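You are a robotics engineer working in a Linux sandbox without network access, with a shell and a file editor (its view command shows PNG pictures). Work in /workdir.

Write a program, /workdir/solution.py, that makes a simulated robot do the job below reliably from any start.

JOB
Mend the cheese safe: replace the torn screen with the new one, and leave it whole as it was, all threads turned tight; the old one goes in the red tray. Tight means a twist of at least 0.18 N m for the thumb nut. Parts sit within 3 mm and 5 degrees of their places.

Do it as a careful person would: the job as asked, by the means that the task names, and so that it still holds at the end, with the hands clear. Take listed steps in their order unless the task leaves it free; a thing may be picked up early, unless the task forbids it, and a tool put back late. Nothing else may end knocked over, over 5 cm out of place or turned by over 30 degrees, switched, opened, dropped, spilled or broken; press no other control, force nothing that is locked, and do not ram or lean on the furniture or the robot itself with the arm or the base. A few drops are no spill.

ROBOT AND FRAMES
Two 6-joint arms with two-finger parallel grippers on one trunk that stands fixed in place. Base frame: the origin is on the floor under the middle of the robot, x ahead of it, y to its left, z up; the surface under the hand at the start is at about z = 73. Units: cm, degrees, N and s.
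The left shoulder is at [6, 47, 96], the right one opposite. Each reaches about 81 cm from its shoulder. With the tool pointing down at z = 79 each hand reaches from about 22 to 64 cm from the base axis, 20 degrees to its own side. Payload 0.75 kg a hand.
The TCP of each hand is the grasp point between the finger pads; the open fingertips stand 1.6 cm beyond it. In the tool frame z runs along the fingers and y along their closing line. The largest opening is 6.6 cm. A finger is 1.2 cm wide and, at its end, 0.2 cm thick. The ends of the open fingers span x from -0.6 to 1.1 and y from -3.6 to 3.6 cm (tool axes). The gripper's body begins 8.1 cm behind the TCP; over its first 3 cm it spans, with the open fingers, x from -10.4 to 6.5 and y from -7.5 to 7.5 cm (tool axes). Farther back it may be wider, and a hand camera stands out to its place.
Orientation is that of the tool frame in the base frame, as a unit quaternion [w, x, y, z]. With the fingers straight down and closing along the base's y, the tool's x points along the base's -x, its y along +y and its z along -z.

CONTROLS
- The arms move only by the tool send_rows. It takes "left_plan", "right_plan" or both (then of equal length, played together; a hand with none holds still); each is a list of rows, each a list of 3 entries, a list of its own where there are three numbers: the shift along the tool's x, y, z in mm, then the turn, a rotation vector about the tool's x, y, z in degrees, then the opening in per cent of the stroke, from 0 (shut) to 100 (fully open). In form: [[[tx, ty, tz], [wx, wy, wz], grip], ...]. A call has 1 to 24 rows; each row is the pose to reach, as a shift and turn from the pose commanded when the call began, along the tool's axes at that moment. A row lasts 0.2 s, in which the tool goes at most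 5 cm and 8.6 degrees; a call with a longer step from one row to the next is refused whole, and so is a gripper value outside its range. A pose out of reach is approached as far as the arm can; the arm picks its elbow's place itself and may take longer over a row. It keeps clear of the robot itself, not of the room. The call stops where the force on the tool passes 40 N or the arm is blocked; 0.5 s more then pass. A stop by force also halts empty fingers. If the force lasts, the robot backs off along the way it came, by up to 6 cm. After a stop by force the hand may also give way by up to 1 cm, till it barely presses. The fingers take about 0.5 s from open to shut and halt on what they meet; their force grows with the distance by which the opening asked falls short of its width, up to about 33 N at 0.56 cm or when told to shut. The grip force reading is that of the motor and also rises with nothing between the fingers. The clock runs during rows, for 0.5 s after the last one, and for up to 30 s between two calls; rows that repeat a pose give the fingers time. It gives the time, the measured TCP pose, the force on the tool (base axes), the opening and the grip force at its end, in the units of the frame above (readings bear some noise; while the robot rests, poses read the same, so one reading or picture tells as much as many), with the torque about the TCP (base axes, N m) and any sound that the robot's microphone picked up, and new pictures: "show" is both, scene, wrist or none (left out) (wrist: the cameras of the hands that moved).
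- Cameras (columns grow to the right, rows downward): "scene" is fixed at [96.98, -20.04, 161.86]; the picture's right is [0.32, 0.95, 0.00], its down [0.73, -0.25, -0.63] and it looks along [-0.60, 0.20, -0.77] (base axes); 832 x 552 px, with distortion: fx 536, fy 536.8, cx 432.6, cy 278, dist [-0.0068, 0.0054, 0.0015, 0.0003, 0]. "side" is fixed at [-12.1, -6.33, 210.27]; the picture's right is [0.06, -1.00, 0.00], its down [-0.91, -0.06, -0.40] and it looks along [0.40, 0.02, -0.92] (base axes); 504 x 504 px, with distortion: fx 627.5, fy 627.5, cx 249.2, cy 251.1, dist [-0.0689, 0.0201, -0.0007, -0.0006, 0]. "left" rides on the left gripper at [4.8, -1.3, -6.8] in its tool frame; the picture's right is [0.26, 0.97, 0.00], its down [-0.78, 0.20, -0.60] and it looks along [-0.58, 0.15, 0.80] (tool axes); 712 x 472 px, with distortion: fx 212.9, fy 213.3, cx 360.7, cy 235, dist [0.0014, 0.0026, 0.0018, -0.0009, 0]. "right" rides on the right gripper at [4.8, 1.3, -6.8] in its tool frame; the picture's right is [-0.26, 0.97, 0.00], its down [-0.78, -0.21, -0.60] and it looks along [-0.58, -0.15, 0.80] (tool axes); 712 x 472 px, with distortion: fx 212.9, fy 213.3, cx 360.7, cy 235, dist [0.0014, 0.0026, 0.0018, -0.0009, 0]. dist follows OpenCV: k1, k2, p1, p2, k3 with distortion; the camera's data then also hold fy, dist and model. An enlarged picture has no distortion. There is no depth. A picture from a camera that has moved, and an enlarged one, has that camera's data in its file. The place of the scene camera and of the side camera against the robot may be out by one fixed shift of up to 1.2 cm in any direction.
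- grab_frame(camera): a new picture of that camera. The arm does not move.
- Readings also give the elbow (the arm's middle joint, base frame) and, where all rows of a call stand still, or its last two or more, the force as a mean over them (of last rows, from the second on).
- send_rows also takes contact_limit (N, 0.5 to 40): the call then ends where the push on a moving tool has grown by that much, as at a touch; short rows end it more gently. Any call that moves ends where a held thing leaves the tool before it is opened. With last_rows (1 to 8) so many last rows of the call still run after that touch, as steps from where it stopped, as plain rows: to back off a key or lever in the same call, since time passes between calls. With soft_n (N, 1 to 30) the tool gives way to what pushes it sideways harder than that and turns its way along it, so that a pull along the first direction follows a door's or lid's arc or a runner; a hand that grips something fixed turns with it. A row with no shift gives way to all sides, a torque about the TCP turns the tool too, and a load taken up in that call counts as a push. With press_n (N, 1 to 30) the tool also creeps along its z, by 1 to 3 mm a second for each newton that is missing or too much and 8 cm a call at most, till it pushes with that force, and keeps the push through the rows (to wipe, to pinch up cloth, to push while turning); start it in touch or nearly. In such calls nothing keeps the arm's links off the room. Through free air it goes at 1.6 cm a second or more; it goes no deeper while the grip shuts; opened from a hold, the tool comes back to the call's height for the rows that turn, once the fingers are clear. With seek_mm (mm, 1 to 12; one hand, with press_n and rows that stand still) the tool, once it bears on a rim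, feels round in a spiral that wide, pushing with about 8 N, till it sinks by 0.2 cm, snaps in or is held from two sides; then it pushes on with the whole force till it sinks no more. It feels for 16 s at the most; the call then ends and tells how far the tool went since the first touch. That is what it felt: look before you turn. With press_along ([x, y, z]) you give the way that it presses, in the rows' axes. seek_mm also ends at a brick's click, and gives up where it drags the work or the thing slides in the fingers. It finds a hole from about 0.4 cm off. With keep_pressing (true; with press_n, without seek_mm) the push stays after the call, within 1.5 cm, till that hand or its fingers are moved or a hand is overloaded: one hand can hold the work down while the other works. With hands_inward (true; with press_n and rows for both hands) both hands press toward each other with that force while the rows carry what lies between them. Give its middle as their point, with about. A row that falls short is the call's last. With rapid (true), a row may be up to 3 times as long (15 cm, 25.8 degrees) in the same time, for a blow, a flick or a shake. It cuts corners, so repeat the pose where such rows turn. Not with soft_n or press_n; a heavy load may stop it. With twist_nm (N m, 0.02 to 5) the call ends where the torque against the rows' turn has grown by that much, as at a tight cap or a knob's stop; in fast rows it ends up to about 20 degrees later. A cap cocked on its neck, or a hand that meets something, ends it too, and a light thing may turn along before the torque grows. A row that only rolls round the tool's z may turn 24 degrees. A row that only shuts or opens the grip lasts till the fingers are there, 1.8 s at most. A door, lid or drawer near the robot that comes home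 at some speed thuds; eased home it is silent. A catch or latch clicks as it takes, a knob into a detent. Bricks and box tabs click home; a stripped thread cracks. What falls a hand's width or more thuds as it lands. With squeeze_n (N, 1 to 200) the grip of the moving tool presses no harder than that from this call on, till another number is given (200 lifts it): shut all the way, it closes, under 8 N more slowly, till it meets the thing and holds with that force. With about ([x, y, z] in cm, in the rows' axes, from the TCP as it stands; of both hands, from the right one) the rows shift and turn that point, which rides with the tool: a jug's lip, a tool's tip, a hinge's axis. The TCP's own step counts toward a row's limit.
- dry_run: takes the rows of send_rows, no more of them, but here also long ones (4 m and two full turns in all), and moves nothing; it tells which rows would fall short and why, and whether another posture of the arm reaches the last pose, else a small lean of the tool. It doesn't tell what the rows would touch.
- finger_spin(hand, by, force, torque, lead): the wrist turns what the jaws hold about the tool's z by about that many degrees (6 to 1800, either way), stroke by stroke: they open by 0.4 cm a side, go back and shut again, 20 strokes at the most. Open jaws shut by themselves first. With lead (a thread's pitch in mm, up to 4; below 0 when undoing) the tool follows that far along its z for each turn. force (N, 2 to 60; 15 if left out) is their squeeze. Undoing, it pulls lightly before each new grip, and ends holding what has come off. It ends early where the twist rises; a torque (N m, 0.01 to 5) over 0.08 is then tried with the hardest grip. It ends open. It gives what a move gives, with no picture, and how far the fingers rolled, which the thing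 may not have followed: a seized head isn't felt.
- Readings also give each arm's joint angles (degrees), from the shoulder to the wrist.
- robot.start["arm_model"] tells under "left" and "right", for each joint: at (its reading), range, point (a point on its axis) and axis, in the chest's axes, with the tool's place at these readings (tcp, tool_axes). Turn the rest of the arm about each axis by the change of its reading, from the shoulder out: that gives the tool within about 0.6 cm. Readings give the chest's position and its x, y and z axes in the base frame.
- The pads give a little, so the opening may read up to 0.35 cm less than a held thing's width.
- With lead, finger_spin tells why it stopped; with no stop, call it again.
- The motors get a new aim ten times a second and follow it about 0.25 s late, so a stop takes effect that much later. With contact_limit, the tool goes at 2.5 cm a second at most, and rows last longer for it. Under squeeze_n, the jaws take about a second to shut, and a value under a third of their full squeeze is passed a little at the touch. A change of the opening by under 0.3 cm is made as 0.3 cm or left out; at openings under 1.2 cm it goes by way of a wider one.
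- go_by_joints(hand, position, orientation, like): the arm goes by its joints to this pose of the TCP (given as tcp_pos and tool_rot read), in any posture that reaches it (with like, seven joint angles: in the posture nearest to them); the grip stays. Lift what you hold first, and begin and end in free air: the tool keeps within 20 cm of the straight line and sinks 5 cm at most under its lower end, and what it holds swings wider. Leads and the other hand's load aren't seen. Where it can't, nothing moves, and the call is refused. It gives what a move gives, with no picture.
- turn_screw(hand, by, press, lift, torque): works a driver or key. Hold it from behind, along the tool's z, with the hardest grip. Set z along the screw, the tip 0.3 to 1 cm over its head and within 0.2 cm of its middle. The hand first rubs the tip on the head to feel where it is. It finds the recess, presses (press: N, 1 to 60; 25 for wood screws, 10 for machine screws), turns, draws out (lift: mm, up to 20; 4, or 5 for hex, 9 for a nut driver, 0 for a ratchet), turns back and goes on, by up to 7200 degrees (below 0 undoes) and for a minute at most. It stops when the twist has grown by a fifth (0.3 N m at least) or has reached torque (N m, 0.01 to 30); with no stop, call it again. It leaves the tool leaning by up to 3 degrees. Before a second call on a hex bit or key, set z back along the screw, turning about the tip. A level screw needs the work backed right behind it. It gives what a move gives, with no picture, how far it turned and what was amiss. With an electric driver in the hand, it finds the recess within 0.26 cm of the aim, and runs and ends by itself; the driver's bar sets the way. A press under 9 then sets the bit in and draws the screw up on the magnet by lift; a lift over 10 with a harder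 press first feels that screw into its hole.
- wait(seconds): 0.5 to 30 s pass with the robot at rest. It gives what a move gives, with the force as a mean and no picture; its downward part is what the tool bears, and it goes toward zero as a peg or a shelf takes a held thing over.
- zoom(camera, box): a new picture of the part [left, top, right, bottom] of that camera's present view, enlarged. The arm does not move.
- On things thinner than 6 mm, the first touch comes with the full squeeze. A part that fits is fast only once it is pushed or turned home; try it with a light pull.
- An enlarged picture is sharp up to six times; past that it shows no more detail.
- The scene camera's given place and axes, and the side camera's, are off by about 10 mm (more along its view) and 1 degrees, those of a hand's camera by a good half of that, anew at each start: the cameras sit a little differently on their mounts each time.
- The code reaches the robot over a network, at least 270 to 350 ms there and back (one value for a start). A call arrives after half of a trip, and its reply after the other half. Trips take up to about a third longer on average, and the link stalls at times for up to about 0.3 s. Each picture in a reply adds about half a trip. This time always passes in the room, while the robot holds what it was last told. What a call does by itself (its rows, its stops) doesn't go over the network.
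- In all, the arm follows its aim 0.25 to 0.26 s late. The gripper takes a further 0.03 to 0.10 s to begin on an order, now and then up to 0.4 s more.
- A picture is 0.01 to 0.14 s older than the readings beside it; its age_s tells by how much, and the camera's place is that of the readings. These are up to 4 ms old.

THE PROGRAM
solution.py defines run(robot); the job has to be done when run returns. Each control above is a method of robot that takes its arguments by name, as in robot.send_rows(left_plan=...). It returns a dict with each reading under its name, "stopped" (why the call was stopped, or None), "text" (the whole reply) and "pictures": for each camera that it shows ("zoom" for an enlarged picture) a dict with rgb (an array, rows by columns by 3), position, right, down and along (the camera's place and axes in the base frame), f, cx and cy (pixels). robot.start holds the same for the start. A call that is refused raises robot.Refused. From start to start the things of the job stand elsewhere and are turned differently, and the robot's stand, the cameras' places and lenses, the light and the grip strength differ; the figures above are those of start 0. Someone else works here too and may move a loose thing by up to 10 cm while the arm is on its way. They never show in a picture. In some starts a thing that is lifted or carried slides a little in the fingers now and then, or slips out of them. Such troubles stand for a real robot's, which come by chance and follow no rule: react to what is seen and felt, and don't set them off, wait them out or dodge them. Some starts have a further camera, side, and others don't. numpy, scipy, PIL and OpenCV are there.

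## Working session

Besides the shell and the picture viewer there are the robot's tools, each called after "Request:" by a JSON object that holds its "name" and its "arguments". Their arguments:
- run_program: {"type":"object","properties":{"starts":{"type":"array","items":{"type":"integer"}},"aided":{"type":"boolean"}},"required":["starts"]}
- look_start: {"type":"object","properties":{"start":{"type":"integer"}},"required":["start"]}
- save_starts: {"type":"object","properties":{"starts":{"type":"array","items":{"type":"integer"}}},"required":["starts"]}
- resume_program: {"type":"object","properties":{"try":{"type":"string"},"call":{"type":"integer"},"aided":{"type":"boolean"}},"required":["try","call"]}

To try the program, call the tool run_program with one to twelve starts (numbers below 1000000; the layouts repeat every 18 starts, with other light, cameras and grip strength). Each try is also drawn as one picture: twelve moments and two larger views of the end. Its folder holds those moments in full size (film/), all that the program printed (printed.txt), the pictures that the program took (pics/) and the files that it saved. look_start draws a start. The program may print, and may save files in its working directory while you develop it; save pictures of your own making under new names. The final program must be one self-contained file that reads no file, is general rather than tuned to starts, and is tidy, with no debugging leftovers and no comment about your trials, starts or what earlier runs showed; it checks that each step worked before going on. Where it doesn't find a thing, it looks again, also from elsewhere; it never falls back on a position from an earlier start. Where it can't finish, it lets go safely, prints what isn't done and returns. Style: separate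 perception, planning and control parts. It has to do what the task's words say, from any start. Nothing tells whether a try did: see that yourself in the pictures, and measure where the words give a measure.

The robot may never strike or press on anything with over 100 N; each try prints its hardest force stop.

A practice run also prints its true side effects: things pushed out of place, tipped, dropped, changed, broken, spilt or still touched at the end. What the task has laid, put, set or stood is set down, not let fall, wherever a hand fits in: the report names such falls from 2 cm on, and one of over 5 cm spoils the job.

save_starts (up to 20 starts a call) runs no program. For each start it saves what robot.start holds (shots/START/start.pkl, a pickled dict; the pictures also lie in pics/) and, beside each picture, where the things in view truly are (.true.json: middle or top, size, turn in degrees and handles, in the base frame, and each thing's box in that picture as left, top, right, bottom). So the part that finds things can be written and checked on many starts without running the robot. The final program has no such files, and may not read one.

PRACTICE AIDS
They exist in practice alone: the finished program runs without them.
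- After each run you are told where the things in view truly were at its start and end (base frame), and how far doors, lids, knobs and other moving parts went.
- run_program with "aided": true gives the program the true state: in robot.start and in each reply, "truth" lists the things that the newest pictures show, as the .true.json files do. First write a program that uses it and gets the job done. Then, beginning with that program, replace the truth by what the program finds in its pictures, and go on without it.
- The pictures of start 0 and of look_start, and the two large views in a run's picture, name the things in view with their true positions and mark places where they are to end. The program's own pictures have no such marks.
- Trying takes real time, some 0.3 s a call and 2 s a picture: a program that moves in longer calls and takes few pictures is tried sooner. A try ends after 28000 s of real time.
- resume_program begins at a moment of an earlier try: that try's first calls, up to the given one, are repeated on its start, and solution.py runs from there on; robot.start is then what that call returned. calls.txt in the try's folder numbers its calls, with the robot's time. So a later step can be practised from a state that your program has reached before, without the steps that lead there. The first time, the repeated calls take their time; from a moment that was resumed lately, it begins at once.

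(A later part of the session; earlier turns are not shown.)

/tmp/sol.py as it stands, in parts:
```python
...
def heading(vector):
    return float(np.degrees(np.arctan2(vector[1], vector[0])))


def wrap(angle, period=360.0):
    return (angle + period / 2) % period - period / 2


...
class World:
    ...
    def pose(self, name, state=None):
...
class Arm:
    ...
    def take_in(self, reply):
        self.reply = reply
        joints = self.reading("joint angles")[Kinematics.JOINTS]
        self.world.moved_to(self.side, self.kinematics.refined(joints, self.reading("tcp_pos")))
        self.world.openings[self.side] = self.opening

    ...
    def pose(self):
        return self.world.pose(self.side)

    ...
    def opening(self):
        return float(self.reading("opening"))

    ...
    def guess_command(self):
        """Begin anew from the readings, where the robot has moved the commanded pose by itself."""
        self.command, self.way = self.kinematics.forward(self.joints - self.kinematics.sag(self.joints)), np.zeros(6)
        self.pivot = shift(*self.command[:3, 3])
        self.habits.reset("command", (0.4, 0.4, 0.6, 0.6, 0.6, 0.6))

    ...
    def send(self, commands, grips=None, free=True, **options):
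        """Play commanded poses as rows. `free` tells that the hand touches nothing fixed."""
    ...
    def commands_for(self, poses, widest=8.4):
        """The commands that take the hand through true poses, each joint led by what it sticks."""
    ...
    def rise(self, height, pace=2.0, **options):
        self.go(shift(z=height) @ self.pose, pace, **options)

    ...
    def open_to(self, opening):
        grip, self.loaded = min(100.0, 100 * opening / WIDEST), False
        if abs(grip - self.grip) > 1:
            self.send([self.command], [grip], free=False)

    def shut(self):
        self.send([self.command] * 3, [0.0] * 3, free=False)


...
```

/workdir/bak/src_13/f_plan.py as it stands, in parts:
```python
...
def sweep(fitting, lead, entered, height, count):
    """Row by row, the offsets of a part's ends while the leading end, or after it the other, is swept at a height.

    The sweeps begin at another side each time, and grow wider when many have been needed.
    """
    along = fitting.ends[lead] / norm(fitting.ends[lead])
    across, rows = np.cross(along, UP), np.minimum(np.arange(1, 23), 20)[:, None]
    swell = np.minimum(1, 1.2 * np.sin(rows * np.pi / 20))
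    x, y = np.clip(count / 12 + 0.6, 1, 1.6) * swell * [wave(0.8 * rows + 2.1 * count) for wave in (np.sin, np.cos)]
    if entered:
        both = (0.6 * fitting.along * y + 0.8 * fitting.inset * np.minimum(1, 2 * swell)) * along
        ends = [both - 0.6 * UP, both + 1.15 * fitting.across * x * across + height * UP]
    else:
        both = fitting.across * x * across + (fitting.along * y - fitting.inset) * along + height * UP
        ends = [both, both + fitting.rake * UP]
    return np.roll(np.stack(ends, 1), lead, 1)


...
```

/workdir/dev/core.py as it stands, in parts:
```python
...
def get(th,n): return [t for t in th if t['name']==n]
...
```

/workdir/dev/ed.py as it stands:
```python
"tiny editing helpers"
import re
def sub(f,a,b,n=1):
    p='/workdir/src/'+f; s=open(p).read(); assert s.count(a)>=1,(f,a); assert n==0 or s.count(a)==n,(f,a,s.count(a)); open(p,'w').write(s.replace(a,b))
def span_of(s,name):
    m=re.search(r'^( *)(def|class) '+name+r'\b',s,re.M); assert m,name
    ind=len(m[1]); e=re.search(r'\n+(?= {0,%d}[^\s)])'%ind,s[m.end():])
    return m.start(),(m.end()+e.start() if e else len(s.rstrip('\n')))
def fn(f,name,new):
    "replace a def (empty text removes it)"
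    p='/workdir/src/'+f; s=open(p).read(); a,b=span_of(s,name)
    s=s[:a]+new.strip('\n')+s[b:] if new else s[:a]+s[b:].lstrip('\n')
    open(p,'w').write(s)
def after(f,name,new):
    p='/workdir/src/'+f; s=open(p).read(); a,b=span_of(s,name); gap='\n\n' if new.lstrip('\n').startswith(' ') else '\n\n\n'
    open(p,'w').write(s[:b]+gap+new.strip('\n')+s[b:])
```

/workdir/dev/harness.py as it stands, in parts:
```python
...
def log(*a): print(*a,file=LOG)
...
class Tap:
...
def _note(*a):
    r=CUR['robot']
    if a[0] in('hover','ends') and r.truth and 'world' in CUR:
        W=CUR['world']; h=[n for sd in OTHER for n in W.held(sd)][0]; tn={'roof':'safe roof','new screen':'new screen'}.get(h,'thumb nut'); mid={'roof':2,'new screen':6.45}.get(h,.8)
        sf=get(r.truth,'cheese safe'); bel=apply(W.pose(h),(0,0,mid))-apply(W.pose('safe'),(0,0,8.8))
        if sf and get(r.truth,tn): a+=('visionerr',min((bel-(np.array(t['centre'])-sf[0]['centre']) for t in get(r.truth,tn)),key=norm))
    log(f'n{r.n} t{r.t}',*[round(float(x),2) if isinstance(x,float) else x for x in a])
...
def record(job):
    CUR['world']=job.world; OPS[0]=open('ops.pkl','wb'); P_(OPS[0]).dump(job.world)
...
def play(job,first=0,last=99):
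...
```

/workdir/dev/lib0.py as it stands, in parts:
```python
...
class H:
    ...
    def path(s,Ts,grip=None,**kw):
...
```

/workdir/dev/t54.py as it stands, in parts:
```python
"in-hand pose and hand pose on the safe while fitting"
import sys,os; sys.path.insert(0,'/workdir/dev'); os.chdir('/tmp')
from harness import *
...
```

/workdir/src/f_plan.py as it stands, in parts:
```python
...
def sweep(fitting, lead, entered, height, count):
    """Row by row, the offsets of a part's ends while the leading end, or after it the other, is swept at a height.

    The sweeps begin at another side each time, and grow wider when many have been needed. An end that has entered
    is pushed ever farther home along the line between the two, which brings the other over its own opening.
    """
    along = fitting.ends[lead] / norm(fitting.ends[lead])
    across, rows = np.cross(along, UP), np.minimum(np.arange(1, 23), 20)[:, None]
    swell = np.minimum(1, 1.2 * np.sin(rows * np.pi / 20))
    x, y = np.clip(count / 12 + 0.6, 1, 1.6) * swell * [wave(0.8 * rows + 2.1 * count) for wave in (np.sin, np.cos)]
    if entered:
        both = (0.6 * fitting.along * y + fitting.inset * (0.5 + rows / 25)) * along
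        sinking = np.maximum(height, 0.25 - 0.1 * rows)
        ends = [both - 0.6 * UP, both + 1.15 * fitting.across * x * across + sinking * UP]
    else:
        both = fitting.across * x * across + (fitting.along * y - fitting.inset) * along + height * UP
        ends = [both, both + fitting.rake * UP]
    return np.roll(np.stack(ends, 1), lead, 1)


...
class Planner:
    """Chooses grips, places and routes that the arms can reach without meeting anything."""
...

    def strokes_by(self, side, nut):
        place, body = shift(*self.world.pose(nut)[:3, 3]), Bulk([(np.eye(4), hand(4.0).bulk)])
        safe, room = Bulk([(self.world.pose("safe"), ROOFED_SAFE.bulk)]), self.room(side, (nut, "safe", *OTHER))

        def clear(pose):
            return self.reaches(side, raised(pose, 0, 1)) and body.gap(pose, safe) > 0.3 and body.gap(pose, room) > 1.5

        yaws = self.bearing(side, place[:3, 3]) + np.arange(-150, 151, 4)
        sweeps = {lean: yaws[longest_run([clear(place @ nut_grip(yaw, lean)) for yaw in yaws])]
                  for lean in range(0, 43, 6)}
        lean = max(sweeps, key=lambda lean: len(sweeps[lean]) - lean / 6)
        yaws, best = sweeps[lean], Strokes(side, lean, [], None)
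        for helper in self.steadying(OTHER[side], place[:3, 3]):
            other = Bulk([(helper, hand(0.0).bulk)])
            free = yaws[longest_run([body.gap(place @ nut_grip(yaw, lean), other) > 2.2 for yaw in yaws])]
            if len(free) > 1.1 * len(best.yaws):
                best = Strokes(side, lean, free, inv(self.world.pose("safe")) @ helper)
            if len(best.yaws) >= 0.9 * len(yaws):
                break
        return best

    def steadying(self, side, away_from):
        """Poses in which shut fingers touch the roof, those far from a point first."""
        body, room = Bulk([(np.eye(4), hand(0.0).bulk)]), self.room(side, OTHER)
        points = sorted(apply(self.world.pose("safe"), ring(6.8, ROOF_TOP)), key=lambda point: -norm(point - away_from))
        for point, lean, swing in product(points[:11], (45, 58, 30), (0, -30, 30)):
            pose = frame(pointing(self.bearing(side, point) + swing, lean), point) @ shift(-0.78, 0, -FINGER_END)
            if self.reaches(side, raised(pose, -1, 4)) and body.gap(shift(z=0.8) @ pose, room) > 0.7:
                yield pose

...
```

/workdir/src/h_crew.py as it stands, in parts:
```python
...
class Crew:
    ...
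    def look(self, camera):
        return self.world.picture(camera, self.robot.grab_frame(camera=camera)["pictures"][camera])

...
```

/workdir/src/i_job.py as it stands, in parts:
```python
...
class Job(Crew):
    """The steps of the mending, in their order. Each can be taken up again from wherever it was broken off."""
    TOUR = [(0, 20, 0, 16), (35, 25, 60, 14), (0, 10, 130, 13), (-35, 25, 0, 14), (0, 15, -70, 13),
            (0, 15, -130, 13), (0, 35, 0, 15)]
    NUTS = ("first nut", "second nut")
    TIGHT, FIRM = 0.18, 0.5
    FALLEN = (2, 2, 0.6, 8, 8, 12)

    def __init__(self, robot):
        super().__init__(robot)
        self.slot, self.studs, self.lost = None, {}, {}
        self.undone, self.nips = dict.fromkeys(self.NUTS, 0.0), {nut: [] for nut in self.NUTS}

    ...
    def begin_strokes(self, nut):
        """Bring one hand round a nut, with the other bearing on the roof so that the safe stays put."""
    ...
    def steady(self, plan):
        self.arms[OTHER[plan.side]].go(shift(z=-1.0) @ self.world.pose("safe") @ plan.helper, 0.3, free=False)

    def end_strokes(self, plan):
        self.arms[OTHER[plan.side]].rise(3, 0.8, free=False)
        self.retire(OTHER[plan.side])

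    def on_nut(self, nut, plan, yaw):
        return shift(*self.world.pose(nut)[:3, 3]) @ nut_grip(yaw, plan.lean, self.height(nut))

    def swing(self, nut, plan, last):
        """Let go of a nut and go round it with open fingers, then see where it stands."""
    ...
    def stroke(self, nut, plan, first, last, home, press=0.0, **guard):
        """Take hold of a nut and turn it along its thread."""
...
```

```bash
cd /workdir && cat > /tmp/e2.py <<'E'
import sys; sys.path.insert(0,'/workdir/dev')
from ed import *
sub('f_plan.py','''        both = (0.6 * fitting.along * y + fitting.inset * (0.5 + rows / 25)) * along
        sinking = np.maximum(height, 0.25 - 0.1 * rows)
        ends = [both - 0.6 * UP, both + 1.15 * fitting.across * x * across + sinking * UP]
''','''        both = (0.6 * fitting.along * y + 0.8 * fitting.inset * np.minimum(1, 2 * swell)) * along
        ends = [both - 0.6 * UP, both + 1.15 * fitting.across * x * across + height * UP]
''')
sub('f_plan.py','''    The sweeps begin at another side each time, and grow wider when many have been needed. An end that has entered
    is pushed ever farther home along the line between the two, which brings the other over its own opening.
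''','''    The sweeps begin at another side each time, and grow wider when many have been needed.
''')
E
python /tmp/e2.py && diff src/f_plan.py bak/src_13/f_plan.py; cat dev/core.py | head -40
cat > solution.py <<'E'
import sys; sys.path.insert(0,'/workdir/dev')
from harness import *
def run(robot):
    r=Tap(robot); job=Job(r); record(job); play(job,0,0); W=job.world
    for nut in job.NUTS:
        plan=job.begin_strokes(nut); arm=job.arms[plan.side]; home=W.pose(nut)[:3,3]
        def yaw():
            job.look('scene'); sf=get(r.truth,'cheese safe'); ns=get(r.truth,'thumb nut')
            job.look(plan.side); sf=sf or get(r.truth,'cheese safe'); ns=ns+get(r.truth,'thumb nut')
            t=min(ns,key=lambda t:norm(np.subtract(t['centre'],W.pose(nut)[:3,3])))
            return round(wrap(sf[0]['yaw']-t['yaw']))
        def probe(level,step,span=45):
            first=plan.yaws[-1]; job.swing(nut,plan,first); arm.shut(); hit=None
            try: arm.send(arm.commands_for([job.on_nut(nut,plan,y) for y in first-np.arange(step,min(span,np.ptp(plan.yaws))+1,step)]),free=False,twist_nm=level)
            except Stopped:
                hit=round(wrap(first-heading(arm.pose[:3,1])+90)); job.steady(plan)
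            tw=arm.twist; arm.open_to(4.0)
            log('PROBE',nut,plan.side,plan.lean,level,step,'hit',hit,'twist',round(tw,2),'yaw',yaw())
        log('PROBE start',yaw())
        for k in range(3):
            tw=job.nip(nut,plan,home,0.15); arm.open_to(4.0); log('PROBE nip',round(np.mean(tw),2),'yaw',yaw())
        for level,step in ((.12,4),(.18,4),(.18,8),(.22,4),(.26,4),(.3,4),(.35,4)): probe(level,step)
        job.stroke(nut,plan,plan.yaws[0],plan.yaws[0]+min(70,np.ptp(plan.yaws)),home); arm.open_to(4.0); log('PROBE loosened',yaw())
        for level in (.06,.06,.09,.12,.15,.18,.22): probe(level,2,46)
        for k in range(3):
            tw=job.nip(nut,plan,home,0.15); arm.open_to(4.0); log('PROBE nip',round(np.mean(tw),2),'yaw',yaw())
        job.swing(nut,plan,np.median(plan.yaws)); arm.rise(4,1.0); job.end_strokes(plan)
E
```

```text
import glob,pickle,json,sys,os
TRACE=lambda *a:None
SEEN=lambda *a:None
NOTE=lambda *a:None
for _f in sorted(glob.glob('/workdir/src/[a-z]_*.py')): exec(compile(open(_f).read(),_f,'exec'),globals())
np.set_printoptions(precision=2,suppress=True,linewidth=200)
def get(th,n): return [t for t in th if t['name']==n]
def truth(s):
    th={}
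    for f in glob.glob(f'/workdir/shots/{s}/pics/*.true.json'):
        for t in json.load(open(f))['things']:
            th[(t['name'],tuple(t.get('centre',t.get('top'))))]=t
    return list(th.values())
def safe_frame(t): return frame(rot_z(t['yaw']+90),[t['centre'][0],t['centre'][1],73])
def rpose(r,h):
    q=r[h+'_tool_rot']; return frame(Rotation.from_quat([q[1],q[2],q[3],q[0]]).as_matrix(),r[h+'_tcp_pos'])
def draw(pic,pts,good=None,k=1,im=None):
    if im is None: im=cv2.resize(pic.rgb,None,fx=k,fy=k,interpolation=cv2.INTER_CUBIC)
    for j,p in enumerate(pic.project(pts)):
        if abs(p).max()<5000: cv2.circle(im,tuple(int(round(v*16)) for v in (p+.5)*k-.5),13,(0,255,0) if good is None or good[j] else (255,0,255),-1,cv2.LINE_AA,4)
    return im
def sheet(ims,cols,out='/tmp/m.png'):
    h=max(i.shape[0] for i in ims); w=max(i.shape[1] for i in ims); W=np.zeros((h*((len(ims)+cols-1)//cols),w*cols,3),np.uint8)
    for i,im in enumerate(ims): W[(i//cols)*h:(i//cols)*h+im.shape[0],(i%cols)*w:(i%cols)*w+im.shape[1]]=im
    cv2.imwrite(out,W[...,::-1])

def loadpic(run,n,cam):
    d=json.load(open(f'/workdir/runs/{run}/pics/{n:03d}_{cam}.json')); d['rgb']=cv2.imread(f'/workdir/runs/{run}/pics/{n:03d}_{cam}.png')[...,::-1].copy(); return d
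```

Request:
{"name": "run_program", "arguments": {"starts": [232,216,211,184], "aided": true}}

```text
start 232: the program ran to its end; ended at 677 s after 463 calls; force stops 0; side effects: none; picture: runs/039_start232/film.png
truly, at the start (base frame, cm): cheese safe middle [42.5, 11.1, 81.8], turned -56.0 degrees; new screen middle [52.7, 38.9, 80.4], turned -65.0 degrees; fly screen middle [46.7, 5.0, 81.6], turned 34.0 degrees; fly screen middle [48.6, 15.3, 81.6], turned -56.0 degrees; fly screen middle [38.3, 17.3, 81.6], turned 34.0 degrees; safe roof middle [42.5, 11.1, 90.2], turned -56.0 degrees; thumb nut middle [31.7, 13.2, 90.0], turned -56.0 degrees; thumb nut middle [53.3, 9.1, 90.0], turned -56.0 degrees; torn screen middle [36.4, 7.0, 81.6], turned -56.0 degrees; scrap tray top [43.6, -19.1, 73.4], turned -126.0 degrees; screen holder middle [52.7, 38.9, 74.5], turned -65.0 degrees; red tray middle [43.6, -19.1, 74.2], turned -126.0 degrees
truly, at the end (base frame, cm): cheese safe middle [42.4, 11.6, 81.8], turned -52.0 degrees; new screen middle [52.7, 38.9, 80.4], turned -65.0 degrees; fly screen middle [46.9, 5.8, 81.6], turned 37.0 degrees; fly screen middle [48.2, 16.2, 81.6], turned -53.0 degrees; fly screen middle [37.8, 17.5, 81.6], turned 37.0 degrees; safe roof middle [42.4, 11.6, 90.2], turned -52.0 degrees; thumb nut middle [31.5, 13.0, 90.0], turned -162.0 degrees; thumb nut middle [53.2, 10.2, 90.0], turned -98.0 degrees; torn screen middle [36.5, 7.1, 81.6], turned -53.0 degrees; scrap tray top [43.6, -19.1, 73.4], turned -126.0 degrees; screen holder middle [52.7, 38.9, 74.5], turned -65.0 degrees; red tray middle [43.6, -19.1, 74.2], turned -126.0 degrees

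start 216: the program crashed; ended at 576 s after 371 calls; force stops 0; side effects: safe roof is still touched; safe nut is still touched; picture: runs/039_start216/film.png
truly, at the start (base frame, cm): cheese safe middle [45.0, 12.9, 81.8], turned -84.0 degrees; new screen middle [61.1, 23.0, 80.4], turned -96.0 degrees; fly screen middle [45.7, 5.5, 81.6], turned 6.0 degrees; fly screen middle [52.3, 13.6, 81.6], turned -84.0 degrees; fly screen middle [44.2, 20.2, 81.6], turned 6.0 degrees; safe roof middle [45.0, 12.9, 90.2], turned -84.0 degrees; thumb nut middle [36.4, 19.7, 90.0], turned -84.0 degrees; thumb nut middle [53.5, 6.0, 90.0], turned -84.0 degrees; torn screen middle [37.6, 12.1, 81.6], turned -84.0 degrees; scrap tray top [55.4, -27.1, 73.4], turned 88.0 degrees; red tray middle [55.4, -27.1, 74.2], turned 88.0 degrees
truly, at the end (base frame, cm): cheese safe middle [46.1, 13.2, 81.8], turned -85.0 degrees; new screen middle [61.1, 23.0, 80.4], turned -96.0 degrees; fly screen middle [46.7, 5.8, 81.6], turned 5.0 degrees; fly screen middle [53.5, 13.8, 81.6], turned -85.0 degrees; fly screen middle [45.4, 20.6, 81.6], turned 5.0 degrees; safe roof middle [46.1, 13.2, 90.2], turned -85.0 degrees; thumb nut middle [37.7, 20.3, 90.0], turned 177.0 degrees; thumb nut middle [54.4, 6.1, 90.0], turned -126.0 degrees; torn screen middle [38.7, 12.5, 81.6], turned -85.0 degrees; scrap tray top [55.4, -27.1, 73.4], turned 88.0 degrees; screen holder middle [61.1, 23.0, 74.5], turned -96.0 degrees; red tray middle [55.4, -27.1, 74.2], turned 88.0 degrees
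Traceback (most recent call last):
  File "solution.py", line 23, in run
    job.stroke(nut,plan,plan.yaws[0],plan.yaws[0]+min(70,np.ptp(plan.yaws)),home); arm.open_to(4.0); log('PROBE loosened',yaw())
    ~~~~~~~~~~^^^^^^^^^^^^^^^^^^^^^^^^^^^^^^^^^^^^^^^^^^^^^^^^^^^^^^^^^^^^^^^^^^^
  File "/workdir/src/i_job.py", line 287, in stroke
    arm.send(commands + commands[-1:], [0.0] * (len(commands) + 1), False, rapid=True, **guard)
    ~~~~~~~~^^^^^^^^^^^^^^^^^^^^^^^^^^^^^^^^^^^^^^^^^^^^^^^^^^^^^^^^^^^^^^^^^^^^^^^^^^^^^^^^^^^
  File "/workdir/src/g_control.py", line 95, in send
    raise Stopped(f"the {self.side} arm {self.reply['stopped']}")
core.Stopped: the left arm stopped in row 6 (left hand): the held thing left the tool; the commanded pose is now the measured one

start 211: the program crashed; ended at 550 s after 360 calls; force stops 0; side effects: safe nut is still touched; picture: runs/039_start211/film.png
truly, at the start (base frame, cm): cheese safe middle [42.1, 2.7, 81.8], turned -77.0 degrees; new screen middle [47.4, 26.5, 80.4], turned -97.0 degrees; fly screen middle [43.8, -4.5, 81.6], turned 13.0 degrees; fly screen middle [49.3, 4.4, 81.6], turned -77.0 degrees; fly screen middle [40.4, 9.9, 81.6], turned 13.0 degrees; safe roof middle [42.1, 2.7, 90.2], turned -77.0 degrees; thumb nut middle [32.8, 8.5, 90.0], turned -77.0 degrees; thumb nut middle [51.5, -3.0, 90.0], turned -77.0 degrees; torn screen middle [34.9, 1.0, 81.6], turned -77.0 degrees; scrap tray top [41.8, -23.9, 73.4], turned -112.0 degrees; red tray middle [41.8, -23.9, 74.2], turned -112.0 degrees; screen holder middle [47.4, 26.5, 74.5], turned -97.0 degrees
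truly, at the end (base frame, cm): cheese safe middle [41.9, 2.6, 81.8], turned -76.0 degrees; new screen middle [47.4, 26.5, 80.4], turned -97.0 degrees; fly screen middle [43.7, -4.5, 81.6], turned 14.0 degrees; fly screen middle [49.0, 4.3, 81.6], turned -76.0 degrees; fly screen middle [40.0, 9.8, 81.6], turned 14.0 degrees; safe roof middle [41.9, 2.6, 90.2], turned -76.0 degrees; thumb nut middle [32.5, 8.2, 90.0], turned -174.0 degrees; thumb nut middle [51.3, -3.0, 90.0], turned -116.0 degrees; torn screen middle [34.7, 0.7, 81.6], turned -76.0 degrees; scrap tray top [41.8, -23.9, 73.4], turned -112.0 degrees; red tray middle [41.8, -23.9, 74.2], turned -112.0 degrees; screen holder middle [47.4, 26.5, 74.5], turned -97.0 degrees
Traceback (most recent call last):
  File "solution.py", line 23, in run
    job.stroke(nut,plan,plan.yaws[0],plan.yaws[0]+min(70,np.ptp(plan.yaws)),home); arm.open_to(4.0); log('PROBE loosened',yaw())
    ~~~~~~~~~~^^^^^^^^^^^^^^^^^^^^^^^^^^^^^^^^^^^^^^^^^^^^^^^^^^^^^^^^^^^^^^^^^^^
  File "/workdir/src/i_job.py", line 287, in stroke
    arm.send(commands + commands[-1:], [0.0] * (len(commands) + 1), False, rapid=True, **guard)
    ~~~~~~~~^^^^^^^^^^^^^^^^^^^^^^^^^^^^^^^^^^^^^^^^^^^^^^^^^^^^^^^^^^^^^^^^^^^^^^^^^^^^^^^^^^^
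  File "/workdir/src/g_control.py", line 95, in send
    raise Stopped(f"the {self.side} arm {self.reply['stopped']}")
core.Stopped: the left arm stopped in row 6 (left hand): the held thing left the tool; the commanded pose is now the measured one

start 184: the program ran to its end; ended at 641 s after 449 calls; force stops 0; side effects: none; picture: runs/039_start184/film.png
truly, at the start (base frame, cm): cheese safe middle [40.3, 8.0, 81.8], turned -96.0 degrees; new screen middle [56.4, 15.2, 80.4], turned -88.0 degrees; fly screen middle [39.5, 0.6, 81.6], turned -6.0 degrees; fly screen middle [47.7, 7.2, 81.6], turned -96.0 degrees; fly screen middle [41.1, 15.4, 81.6], turned -6.0 degrees; safe roof middle [40.3, 8.0, 90.2], turned -96.0 degrees; thumb nut middle [33.5, 16.6, 90.0], turned -96.0 degrees; thumb nut middle [47.1, -0.6, 90.0], turned -96.0 degrees; torn screen middle [33.0, 8.8, 81.6], turned -96.0 degrees; scrap tray top [53.0, -28.4, 73.4], turned -106.0 degrees; screen holder middle [56.4, 15.2, 74.5], turned -88.0 degrees
truly, at the end (base frame, cm): cheese safe middle [40.6, 8.9, 81.8], turned -97.0 degrees; new screen middle [56.4, 15.2, 80.4], turned -88.0 degrees; fly screen middle [39.7, 1.5, 81.6], turned -7.0 degrees; fly screen middle [47.9, 8.0, 81.6], turned -97.0 degrees; fly screen middle [41.4, 16.3, 81.6], turned -7.0 degrees; safe roof middle [40.6, 8.9, 90.2], turned -97.0 degrees; thumb nut middle [33.8, 17.5, 90.0], turned 154.0 degrees; thumb nut middle [47.3, 0.3, 90.0], turned -143.0 degrees; torn screen middle [33.2, 9.8, 81.6], turned -97.0 degrees; scrap tray top [53.0, -28.4, 73.4], turned -106.0 degrees; screen holder middle [56.4, 15.2, 74.5], turned -88.0 degrees
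```

```bash
cd /workdir; for r in runs/039*; do echo "## $r"; grep "PROBE\|sound" $r/log.txt | cut -c7-100 | awk '{printf "%s | ", $0} /start|loosened/{print ""}' | sed 's/first nut //g; s/second nut //g; s/twist //g'; echo; done
```

```text
## runs/039_start184
start 0 | 
nip 0.05 yaw 27 | nip 0.22 yaw 44 | nip 0.25 yaw 44 | right 36 0.12 4 hit 2 -0.27 yaw 45 | right 36 0.18 4 hit 1 -0.32 yaw 45 | right 36 0.18 8 hit 3 -0.24 yaw 44 | right 36 0.22 4 hit 2 -0.38 yaw 44 | right 36 0.26 4 hit 3 -0.31 yaw 45 | right 36 0.3 4 hit 4 -0.25 yaw 45 | right 36 0.35 4 hit 35 -0.1 yaw 45 | loosened -9 | 
right 36 0.06 2 hit 6 -0.21 yaw -4 | right 36 0.06 2 hit 7 0.05 yaw 3 | right 36 0.09 2 hit 5 -0.16 yaw 7 | right 36 0.12 2 hit 7 -0.19 yaw 15 | right 36 0.15 2 hit 1 -0.03 yaw 16 | right 36 0.18 2 hit 2 -0.28 yaw 17 | right 36 0.22 2 hit 3 -0.17 yaw 19 | nip 0.22 yaw 42 | nip 0.23 yaw 45 | nip 0.28 yaw 46 | start 0 | 
nip 0.1 yaw 41 | nip 0.16 yaw 68 | nip 0.15 yaw 77 | left 0 0.12 4 hit 25 -0.24 yaw 80 | left 0 0.18 4 hit 30 -0.21 yaw 84 | left 0 0.18 8 hit 1 -0.29 yaw 86 | left 0 0.22 4 hit 4 -0.27 yaw 90 | left 0 0.26 4 hit 5 -0.3 yaw 91 | left 0 0.3 4 hit 7 -0.25 yaw 91 | left 0 0.35 4 hit 8 -0.17 yaw 92 | loosened 25 | 
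left 0 0.06 2 hit 1 -0.25 yaw 27 | left 0 0.06 2 hit 5 -0.22 yaw 32 | left 0 0.09 2 hit None 0.33 yaw 72 | left 0 0.12 2 hit 2 -0.42 yaw 73 | left 0 0.15 2 hit None 0.31 yaw 86 | left 0 0.18 2 hit 1 -0.19 yaw 87 | left 0 0.22 2 hit 13 -0.22 yaw 98 | nip 0.12 yaw 102 | nip 0.11 yaw 105 | nip 0.12 yaw 109 | 
## runs/039_start211
start 0 | 
nip 0.04 yaw 34 | nip 0.2 yaw 44 | nip 0.15 yaw 46 | right 36 0.12 4 hit 1 -0.21 yaw 46 | right 36 0.18 4 hit 28 -0.21 yaw 46 | right 36 0.18 8 hit 1 -0.25 yaw 46 | right 36 0.22 4 hit 2 -0.17 yaw 46 | right 36 0.26 4 hit 30 -0.11 yaw 47 | right 36 0.3 4 hit None 0.1 yaw 48 | right 36 0.35 4 hit None 0.24 yaw 50 | loosened 2 | 
right 36 0.06 2 hit 2 -0.17 yaw 3 | right 36 0.06 2 hit 3 -0.18 yaw 5 | right 36 0.09 2 hit 36 -0.21 yaw 24 | right 36 0.12 2 hit 3 -0.18 yaw 24 | right 36 0.15 2 hit 3 -0.28 yaw 23 | right 36 0.18 2 hit 2 -0.23 yaw 23 | right 36 0.22 2 hit 1 -0.14 yaw 22 | nip 0.18 yaw 36 | nip 0.12 yaw 39 | nip 0.05 yaw 41 | start 0 | 
nip 0.08 yaw 36 | nip 0.12 yaw 64 | nip 0.18 yaw 76 | left 0 0.12 4 hit 2 -0.19 yaw 79 | left 0 0.18 4 hit 2 -0.28 yaw 79 | left 0 0.18 8 hit None 0.51 yaw 87 | left 0 0.22 4 hit 7 -0.39 yaw 87 | left 0 0.26 4 hit 10 -0.22 yaw 89 | left 0 0.3 4 hit None 0.42 yaw 96 | left 0 0.35 4 hit None 0.31 yaw 104 | 
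## runs/039_start216
start 0 | 
nip 0.01 yaw 31 | nip 0.05 yaw 43 | nip 0.08 yaw 46 | left 36 0.12 4 hit 1 -0.17 yaw 46 | left 36 0.18 4 hit 3 -0.15 yaw 45 | left 36 0.18 8 hit 3 -0.08 yaw 46 | left 36 0.22 4 hit None 0.22 yaw 47 | left 36 0.26 4 hit 2 -0.22 yaw 47 | left 36 0.3 4 hit 2 -0.08 yaw 47 | left 36 0.35 4 hit 3 -0.07 yaw 47 | loosened -7 | 
left 36 0.06 2 hit 4 -0.08 yaw -3 | left 36 0.06 2 hit 1 -0.14 yaw -2 | left 36 0.09 2 hit 6 -0.15 yaw 4 | left 36 0.12 2 hit 2 -0.1 yaw 6 | left 36 0.15 2 hit 8 -0.13 yaw 14 | left 36 0.18 2 hit 2 -0.2 yaw 17 | left 36 0.22 2 hit 2 -0.25 yaw 19 | nip 0.02 yaw 30 | nip 0.01 yaw 38 | nip 0.01 yaw 41 | start 0 | 
nip 0.08 yaw 44 | nip 0.2 yaw 71 | nip 0.16 yaw 84 | left 0 0.12 4 hit 2 -0.26 yaw 85 | left 0 0.18 4 hit 1 -0.2 yaw 85 | left 0 0.18 8 hit 34 -0.28 yaw 89 | left 0 0.22 4 hit 8 -0.25 yaw 90 | left 0 0.26 4 hit 8 -0.26 yaw 91 | left 0 0.3 4 hit 10 -0.25 yaw 93 | left 0 0.35 4 hit None 0.12 yaw 99 | 
## runs/039_start232
start 0 | 
nip 0.08 yaw 42 | nip 0.12 yaw 46 | nip 0.02 yaw 48 | left 36 0.12 4 hit 2 -0.26 yaw 47 | left 36 0.18 4 hit 19 -0.17 yaw 47 | left 36 0.18 8 hit 15 -0.22 yaw 48 | left 36 0.22 4 hit 15 -0.09 yaw 47 | left 36 0.26 4 hit 17 -0.23 yaw 48 | left 36 0.3 4 hit 16 -0.19 yaw 47 | left 36 0.35 4 hit 17 -0.17 yaw 48 | loosened 0 | 
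left 36 0.06 2 hit 4 -0.19 yaw 3 | left 36 0.06 2 hit 1 -0.16 yaw 5 | left 36 0.09 2 hit 3 -0.26 yaw 8 | left 36 0.12 2 hit 5 -0.2 yaw 11 | left 36 0.15 2 hit 4 -0.26 yaw 11 | left 36 0.18 2 hit 4 -0.03 yaw 11 | left 36 0.22 2 hit 15 -0.17 yaw 19 | nip 0.12 yaw 42 | nip 0.03 yaw 44 | nip 0.09 yaw 46 | start 0 | 
nip 0.06 yaw 45 | nip 0.13 yaw 77 | nip 0.16 yaw 88 | left 0 0.12 4 hit 2 -0.23 yaw 90 | left 0 0.18 4 hit 33 -0.2 yaw 94 | left 0 0.18 8 hit 6 -0.23 yaw 94 | left 0 0.22 4 hit 3 -0.23 yaw 95 | left 0 0.26 4 hit 3 -0.24 yaw 95 | left 0 0.3 4 hit 5 -0.25 yaw 96 | left 0 0.35 4 hit 6 -0.18 yaw 97 | loosened 88 | 
left 0 0.06 2 hit 0 -0.34 yaw 89 | left 0 0.06 2 hit 1 -0.31 yaw 89 | left 0 0.09 2 hit 1 -0.25 yaw 90 | left 0 0.12 2 hit 1 -0.26 yaw 90 | left 0 0.15 2 hit 1 -0.19 yaw 91 | left 0 0.18 2 hit 1 -0.2 yaw 91 | left 0 0.22 2 hit 1 -0.2 yaw 91 | nip 0.19 yaw 93 | nip 0.18 yaw 98 | nip 0.19 yaw 110 | 
```

```bash
cd /workdir && cat > solution.py <<'E'
import sys; sys.path.insert(0,'/workdir/dev')
from harness import *
import inspect,textwrap
SRC=open('/workdir/src/f_plan.py').read(); a=SRC.index('    def strokes_by'); b=SRC.index('    def steadying')
exec(textwrap.dedent(SRC[a:b]).replace('range(0, 43, 6)','self.leans'),vars(core)); Planner.strokes_by=core.strokes_by
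def run(robot):
    r=Tap(robot); job=Job(r); record(job); play(job,0,0); W=job.world
    for nut in job.NUTS:
        def yaw():
            job.look('scene'); sf=get(r.truth,'cheese safe'); ns=get(r.truth,'thumb nut')
            t=min(ns,key=lambda t:norm(np.subtract(t['centre'],W.pose(nut)[:3,3])))
            if norm(np.subtract(t['centre'],W.pose(nut)[:3,3]))>3 or not sf:
                job.look(plan.side); sf=sf or get(r.truth,'cheese safe'); t=min(get(r.truth,'thumb nut'),key=lambda t:norm(np.subtract(t['centre'],W.pose(nut)[:3,3])))
            return round(wrap(sf[0]['yaw']-t['yaw']))
        for lean in (42,24,0):
            job.plan.leans=[lean]
            try: plan=job.begin_strokes(nut)
            except Trouble as e: log('PROBE no',lean,e); continue
            arm=job.arms[plan.side]; home=W.pose(nut)[:3,3]; out=[]
            for k in range(5):
                try: tw=job.nip(nut,plan,home,0.0)
                except Stopped as e: out.append('stop'); job.steady(plan); continue
                arm.open_to(4.0); out.append(f'{yaw()}({np.mean(tw[1:]):.2f})')
            log('PROBE',nut,plan.side,lean,*out)
            if lean==0:
                try:
                    for _ in range(2): job.stroke(nut,plan,plan.yaws[0],plan.yaws[0]+min(70,np.ptp(plan.yaws)),home)
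                except Stopped: job.steady(plan)
                job.swing(nut,plan,np.median(plan.yaws)); log('PROBE loosened',yaw())
                for tq in (0.06,0.1,0.14,0.18,0.22,0.3,0.5):
                    job.swing(nut,plan,np.median(plan.yaws))
                    rep_=r.finger_spin(hand=plan.side,by=120,force=30,torque=tq,lead=1.0); arm.take_in(rep_); arm.partner.take_in(rep_); arm.guess_command(); arm.grip=100*arm.opening/WIDEST
                    log('PROBE spin',tq,yaw(),rep_['stopped'],'|',' '.join(l for l in rep_['text'].split('\n') if not l.startswith(('left','right','chest','time','truth')))[:400])
            job.swing(nut,plan,np.median(plan.yaws)); arm.rise(4,1.0); job.end_strokes(plan)
E
```

```text
(no output)
```

Request:
{"name": "run_program", "arguments": {"starts": [231,225,210,232], "aided": true}}

```text
start 231: the program ran to its end; ended at 1015 s after 516 calls; force stops 0; side effects: none; picture: runs/040_start231/film.png
truly, at the start (base frame, cm): cheese safe middle [43.1, 0.8, 81.8], turned -117.0 degrees; new screen middle [52.3, 30.4, 80.4], turned -76.0 degrees; fly screen middle [39.8, -5.8, 81.6], turned -27.0 degrees; fly screen middle [49.7, -2.6, 81.6], turned -117.0 degrees; fly screen middle [46.5, 7.4, 81.6], turned -27.0 degrees; safe roof middle [43.1, 0.8, 90.2], turned -117.0 degrees; thumb nut middle [39.8, 11.3, 90.0], turned -117.0 degrees; thumb nut middle [46.5, -9.6, 90.0], turned -117.0 degrees; torn screen middle [36.6, 4.2, 81.6], turned -117.0 degrees; scrap tray top [56.3, -24.7, 73.4], turned -80.0 degrees; screen holder middle [52.3, 30.4, 74.5], turned -76.0 degrees; red tray middle [56.3, -24.7, 74.2], turned -80.0 degrees
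truly, at the end (base frame, cm): cheese safe middle [43.3, 1.0, 81.8], turned -121.0 degrees; new screen middle [52.3, 30.4, 80.4], turned -76.0 degrees; fly screen middle [39.5, -5.4, 81.6], turned -31.0 degrees; fly screen middle [49.6, -2.9, 81.6], turned -121.0 degrees; fly screen middle [47.2, 7.3, 81.6], turned -31.0 degrees; safe roof middle [43.3, 1.0, 90.2], turned -121.0 degrees; thumb nut middle [40.7, 11.7, 90.0], turned 103.0 degrees; thumb nut middle [45.9, -9.6, 90.0], turned -156.0 degrees; torn screen middle [37.0, 4.8, 81.6], turned -121.0 degrees; scrap tray top [56.3, -24.7, 73.4], turned -80.0 degrees; screen holder middle [52.3, 30.4, 74.5], turned -76.0 degrees

start 225: the program ran to its end; ended at 1104 s after 503 calls; force stops 0; side effects: none; picture: runs/040_start225/film.png
truly, at the start (base frame, cm): cheese safe middle [34.1, -3.8, 81.8], turned -80.0 degrees; new screen middle [49.1, 26.8, 80.4], turned -85.0 degrees; fly screen middle [35.4, -11.1, 81.6], turned 10.0 degrees; fly screen middle [41.3, -2.5, 81.6], turned -80.0 degrees; fly screen middle [32.8, 3.5, 81.6], turned 10.0 degrees; safe roof middle [34.1, -3.8, 90.2], turned -80.0 degrees; thumb nut middle [25.1, 2.5, 90.0], turned -80.0 degrees; thumb nut middle [43.0, -10.0, 90.0], turned -80.0 degrees; scrap tray top [35.6, -29.2, 73.4], turned -100.0 degrees; red tray middle [35.6, -29.2, 74.2], turned -100.0 degrees; screen holder middle [49.1, 26.8, 74.5], turned -85.0 degrees
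truly, at the end (base frame, cm): cheese safe middle [36.9, -5.8, 81.8], turned -67.0 degrees; new screen middle [49.1, 26.8, 80.4], turned -85.0 degrees; fly screen middle [39.8, -12.6, 81.6], turned 23.0 degrees; fly screen middle [43.8, -2.9, 81.6], turned -67.0 degrees; fly screen middle [34.0, 1.1, 81.6], turned 23.0 degrees; safe roof middle [36.9, -5.8, 90.2], turned -67.0 degrees; thumb nut middle [26.7, -1.6, 90.0], turned -97.0 degrees; thumb nut middle [47.0, -9.9, 90.0], turned -99.0 degrees; torn screen middle [30.0, -8.7, 81.6], turned -67.0 degrees; scrap tray top [35.6, -29.2, 73.4], turned -100.0 degrees; red tray middle [35.6, -29.2, 74.2], turned -100.0 degrees; screen holder middle [49.1, 26.8, 74.5], turned -85.0 degrees

start 210: the program ran to its end; ended at 1286 s after 532 calls; force stops 0; side effects: none; picture: runs/040_start210/film.png
truly, at the start (base frame, cm): cheese safe middle [33.2, 11.8, 81.8], turned -40.0 degrees; new screen middle [38.4, 32.1, 80.4], turned -55.0 degrees; fly screen middle [38.9, 7.0, 81.6], turned 50.0 degrees; fly screen middle [38.0, 17.4, 81.6], turned -40.0 degrees; safe roof middle [33.2, 11.8, 90.2], turned -40.0 degrees; thumb nut middle [22.3, 10.9, 90.0], turned -40.0 degrees; thumb nut middle [44.2, 12.6, 90.0], turned -40.0 degrees; torn screen middle [28.4, 6.1, 81.6], turned -40.0 degrees; scrap tray top [67.0, -16.8, 73.4], turned -49.0 degrees; screen holder middle [38.4, 32.1, 74.5], turned -55.0 degrees
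truly, at the end (base frame, cm): cheese safe middle [28.0, 12.3, 81.8], turned -16.0 degrees; new screen middle [38.4, 32.1, 80.4], turned -55.0 degrees; fly screen middle [35.1, 10.2, 81.6], turned 74.0 degrees; fly screen middle [30.1, 19.4, 81.6], turned -16.0 degrees; fly screen middle [20.9, 14.4, 81.6], turned 73.0 degrees; safe roof middle [28.0, 12.3, 90.2], turned -16.0 degrees; thumb nut middle [18.4, 7.1, 90.0], turned -149.0 degrees; thumb nut middle [37.7, 17.6, 90.0], turned -111.0 degrees; torn screen middle [25.9, 5.2, 81.6], turned -16.0 degrees; scrap tray top [67.0, -16.8, 73.4], turned -49.0 degrees; screen holder middle [38.4, 32.1, 74.5], turned -55.0 degrees

start 232: the program ran to its end; ended at 961 s after 425 calls; force stops 0; side effects: none; picture: runs/040_start232/film.png
truly, at the start (base frame, cm): cheese safe middle [42.5, 11.1, 81.8], turned -56.0 degrees; new screen middle [52.7, 38.9, 80.4], turned -65.0 degrees; fly screen middle [46.7, 5.0, 81.6], turned 34.0 degrees; fly screen middle [48.6, 15.3, 81.6], turned -56.0 degrees; fly screen middle [38.3, 17.3, 81.6], turned 34.0 degrees; safe roof middle [42.5, 11.1, 90.2], turned -56.0 degrees; thumb nut middle [31.7, 13.2, 90.0], turned -56.0 degrees; thumb nut middle [53.3, 9.1, 90.0], turned -56.0 degrees; torn screen middle [36.4, 7.0, 81.6], turned -56.0 degrees; scrap tray top [43.6, -19.1, 73.4], turned -126.0 degrees; screen holder middle [52.7, 38.9, 74.5], turned -65.0 degrees; red tray middle [43.6, -19.1, 74.2], turned -126.0 degrees
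truly, at the end (base frame, cm): cheese safe middle [44.5, 10.8, 81.8], turned -41.0 degrees; new screen middle [52.7, 38.9, 80.4], turned -65.0 degrees; fly screen middle [50.1, 5.9, 81.6], turned 49.0 degrees; fly screen middle [49.3, 16.3, 81.6], turned -41.0 degrees; fly screen middle [38.9, 15.7, 81.6], turned 49.0 degrees; safe roof middle [44.5, 10.8, 90.2], turned -41.0 degrees; thumb nut middle [33.6, 10.0, 90.0], turned -165.0 degrees; thumb nut middle [55.4, 11.6, 90.0], turned -89.0 degrees; torn screen middle [39.6, 5.2, 81.6], turned -41.0 degrees; scrap tray top [43.6, -19.1, 73.4], turned -126.0 degrees; red tray middle [43.6, -19.1, 74.2], turned -126.0 degrees; screen holder middle [52.7, 38.9, 74.5], turned -65.0 degrees
```

```bash
cd /workdir; for r in runs/040*; do echo "## $r"; grep "PROBE" $r/log.txt | cut -c7-330 ; done | awk '/spin/{n++; if(n>9){print substr($0,1,150); next}} {print}'
```

```text
## runs/040_start210
first nut left 42 40(0.36) 41(0.36) 43(0.39) 43(0.35) 46(0.37)
first nut left 24 46(0.45) 48(0.45) 49(0.35) 49(0.21) 50(0.40)
first nut left 0 52(0.42) 53(0.42) 54(0.40) 54(0.46) 55(0.33)
loosened 54
spin 0.06 51 the twist at the wrist rose to the torque asked for | fingers rolled: 11.0 strokes: 2 stopped: the twist at the wrist rose to the torque asked for
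spin 0.1 49 the twist at the wrist rose to the torque asked for | fingers rolled: 0.0 strokes: 2 stopped: the twist at the wrist rose to the torque asked for
spin 0.14 51 the twist at the wrist rose to the torque asked for | fingers rolled: 5.0 strokes: 2 stopped: the twist at the wrist rose to the torque asked for
spin 0.18 53 the twist at the wrist rose to the torque asked for | fingers rolled: 13.0 strokes: 2 stopped: the twist at the wrist rose to the torque asked for
spin 0.22 65 the twist at the wrist rose to the torque asked for | fingers rolled: 26.0 strokes: 2 stopped: the twist at the wrist rose to the torque asked for
spin 0.3 81 the twist at the wrist rose to the torque asked for | fingers rolled: 12.0 strokes: 2 stopped: the twist at the wrist rose to the torque asked for
spin 0.5 97 the grip shut on nothing | fingers rolled: 81.0 strokes: 2 stopped: the grip shut on nothing
second nut right 42 15(0.29) 25(0.38) 34(0.35) 47(0.32) 71(0.21)
second nut left 24 96(0.38) 98(0.29) 101(0.23) 111(0.34) 120(0.41)
second nut left 0 125(0.35) 125(0.38) 130(0.42) 136(0.44) 136(0.42)
loosened 134
spin 0.06 134 the twist at the wrist rose to the torque asked for | fingers rolled: 0.0 strokes: 2 stopped: the twist at the wrist rose to the torque asked for
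spin 0.1 133 the twist at the wrist rose to the torque asked for | fingers rolled: 0.0 strokes: 2 stopped: the twist at the wrist rose to the torque asked for
spin 0.14 134 the grip shut on nothing | fingers rolled: 16.0 strokes: 1 stopped: the grip shut on nothing
spin 0.18 134 the arm has no room for the strokes | fingers rolled: 8.0 strokes: 3 stopped: the arm has no room for the strokes
spin 0.22 134 the twist at the wrist rose to the torque asked for | fingers rolled: 5.0 strokes: 2 stopped: the twist at the wrist rose to the torque 
spin 0.3 134 the grip shut on nothing | fingers rolled: 9.0 strokes: 2 stopped: the grip shut on nothing
spin 0.5 134 the jaws are shut, and hold nothing | fingers rolled: 0.0 strokes: 0 stopped: the jaws are shut, and hold nothing
## runs/040_start225
first nut right 42 23(0.47) 31(0.56) 35(0.57) 38(0.61) 40(0.45)
first nut right 24 41(0.40) 42(0.41) 44(0.37) 46(0.38) 46(0.31)
first nut right 0 47(0.39) 49(0.36) 50(0.38) 50(0.33) 51(0.36)
loosened -61
spin 0.06 3 the twist at the wrist rose to the torque asked for | fingers rolled: 63.0 strokes: 2 stopped: the twist at the wrist rose to the torque a
spin 0.1 23 the twist at the wrist rose to the torque asked for | fingers rolled: 11.0 strokes: 2 stopped: the twist at the wrist rose to the torque a
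spin 0.14 20 the twist at the wrist rose to the torque asked for | fingers rolled: 8.0 strokes: 2 stopped: the twist at the wrist rose to the torque a
spin 0.18 18 the twist at the wrist rose to the torque asked for | fingers rolled: 13.0 strokes: 2 stopped: the twist at the wrist rose to the torque 
spin 0.22 26 the twist at the wrist rose to the torque asked for | fingers rolled: 15.0 strokes: 2 stopped: the twist at the wrist rose to the torque 
spin 0.3 27 the twist at the wrist rose to the torque asked for | fingers rolled: 25.0 strokes: 2 stopped: the twist at the wrist rose to the torque a
spin 0.5 33 the grip shut on nothing | fingers rolled: 82.0 strokes: 3 stopped: the grip shut on nothing
second nut right 42 24(0.35) 28(0.45) 39(0.46) 39(0.25) 40(0.38)
second nut right 24 41(0.45) 41(0.54) 43(0.44) 43(0.52) 44(0.49)
second nut left 0 46(0.42) 47(0.40) 47(0.16) 47(0.17) 49(0.42)
loosened -57
spin 0.06 -11 the arm has no room for the strokes | fingers rolled: 47.0 strokes: 4 stopped: the arm has no room for the strokes
spin 0.1 7 the twist at the wrist rose to the torque asked for | fingers rolled: 18.0 strokes: 2 stopped: the twist at the wrist rose to the torque as
spin 0.14 19 the twist at the wrist rose to the torque asked for | fingers rolled: 0.0 strokes: 2 stopped: the twist at the wrist rose to the torque a
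spin 0.18 16 the twist at the wrist rose to the torque asked for | fingers rolled: 12.0 strokes: 2 stopped: the twist at the wrist rose to the torque 
spin 0.22 18 the twist at the wrist rose to the torque asked for | fingers rolled: 17.0 strokes: 2 stopped: the twist at the wrist rose to the torque 
spin 0.3 15 the twist at the wrist rose to the torque asked for | fingers rolled: 13.0 strokes: 2 stopped: the twist at the wrist rose to the torque a
spin 0.5 30 None | fingers rolled: 27.0 strokes: 3
## runs/040_start231
first nut right 42 20(0.34) 20(0.29) 21(0.31) 29(0.44) 37(0.69)
first nut right 24 43(0.46) 45(0.43) 46(0.42) 45(0.25) 47(0.27)
first nut right 0 48(0.36) 49(0.36) 49(0.30) 50(0.27) 50(0.17)
loosened -68
spin 0.06 20 the twist at the wrist rose to the torque asked for | fingers rolled: 76.0 strokes: 3 stopped: the twist at the wrist rose to the torque 
spin 0.1 20 the twist at the wrist rose to the torque asked for | fingers rolled: 11.0 strokes: 2 stopped: the twist at the wrist rose to the torque a
spin 0.14 23 the twist at the wrist rose to the torque asked for | fingers rolled: 24.0 strokes: 2 stopped: the twist at the wrist rose to the torque 
spin 0.18 18 the twist at the wrist rose to the torque asked for | fingers rolled: 11.0 strokes: 2 stopped: the twist at the wrist rose to the torque 
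spin 0.22 17 the twist at the wrist rose to the torque asked for | fingers rolled: 18.0 strokes: 2 stopped: the twist at the wrist rose to the torque 
spin 0.3 23 the twist at the wrist rose to the torque asked for | fingers rolled: 25.0 strokes: 2 stopped: the twist at the wrist rose to the torque a
spin 0.5 35 the twist at the wrist rose to the torque asked for | fingers rolled: 43.0 strokes: 2 stopped: the twist at the wrist rose to the torque a
second nut left 42 34(0.21) 42(0.11) 57(0.22) 82(0.31) 90(0.40)
second nut left 24 91(0.19) 107(0.33) 115(0.29) 121(0.26) 122(0.17)
second nut left 0 125(0.39) 127(0.38) 130(0.34) 133(0.36) 137(0.37)
loosened 133
spin 0.06 134 the twist at the wrist rose to the torque asked for | fingers rolled: 11.0 strokes: 2 stopped: the twist at the wrist rose to the torque
spin 0.1 134 the twist at the wrist rose to the torque asked for | fingers rolled: 11.0 strokes: 2 stopped: the twist at the wrist rose to the torque 
spin 0.14 133 the twist at the wrist rose to the torque asked for | fingers rolled: 11.0 strokes: 2 stopped: the twist at the wrist rose to the torque
spin 0.18 134 the twist at the wrist rose to the torque asked for | fingers rolled: 18.0 strokes: 2 stopped: the twist at the wrist rose to the torque
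spin 0.22 133 the twist at the wrist rose to the torque asked for | fingers rolled: 13.0 strokes: 2 stopped: the twist at the wrist rose to the torque
spin 0.3 136 the twist at the wrist rose to the torque asked for | fingers rolled: 25.0 strokes: 2 stopped: the twist at the wrist rose to the torque 
spin 0.5 136 the arm has no room for the strokes | fingers rolled: 88.0 strokes: 5 stopped: the arm has no room for the strokes
## runs/040_start232
first nut left 42 40(0.33) 45(0.34) 45(0.26) 46(0.23) 48(0.21)
first nut left 24 48(0.20) 49(0.18) 49(0.19) 49(0.25) 49(0.20)
no 0 neither hand has room to turn first nut
second nut left 42 42(0.19) 44(0.22) 52(0.31) 61(0.37) 80(0.41)
second nut left 24 85(0.34) 97(0.40) 106(0.35) 115(0.35) 124(0.34)
second nut left 0 128(0.48) 135(0.39) 137(0.40) 137(0.38) 136(0.34)
loosened 131
spin 0.06 130 the twist at the wrist rose to the torque asked for | fingers rolled: 0.0 strokes: 2 stopped: the twist at the wrist rose to the torque 
spin 0.1 129 the grip shut on nothing | fingers rolled: 0.0 strokes: 1 stopped: the grip shut on nothing
spin 0.14 129 the grip shut on nothing | fingers rolled: 0.0 strokes: 1 stopped: the grip shut on nothing
spin 0.18 128 None | fingers rolled: 20.0 strokes: 2
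spin 0.22 126 the twist at the wrist rose to the torque asked for | fingers rolled: 20.0 strokes: 2 stopped: the twist at the wrist rose to the torque
spin 0.3 124 the twist at the wrist rose to the torque asked for | fingers rolled: 30.0 strokes: 2 stopped: the twist at the wrist rose to the torque 
spin 0.5 124 None | fingers rolled: 120.0 strokes: 3
```

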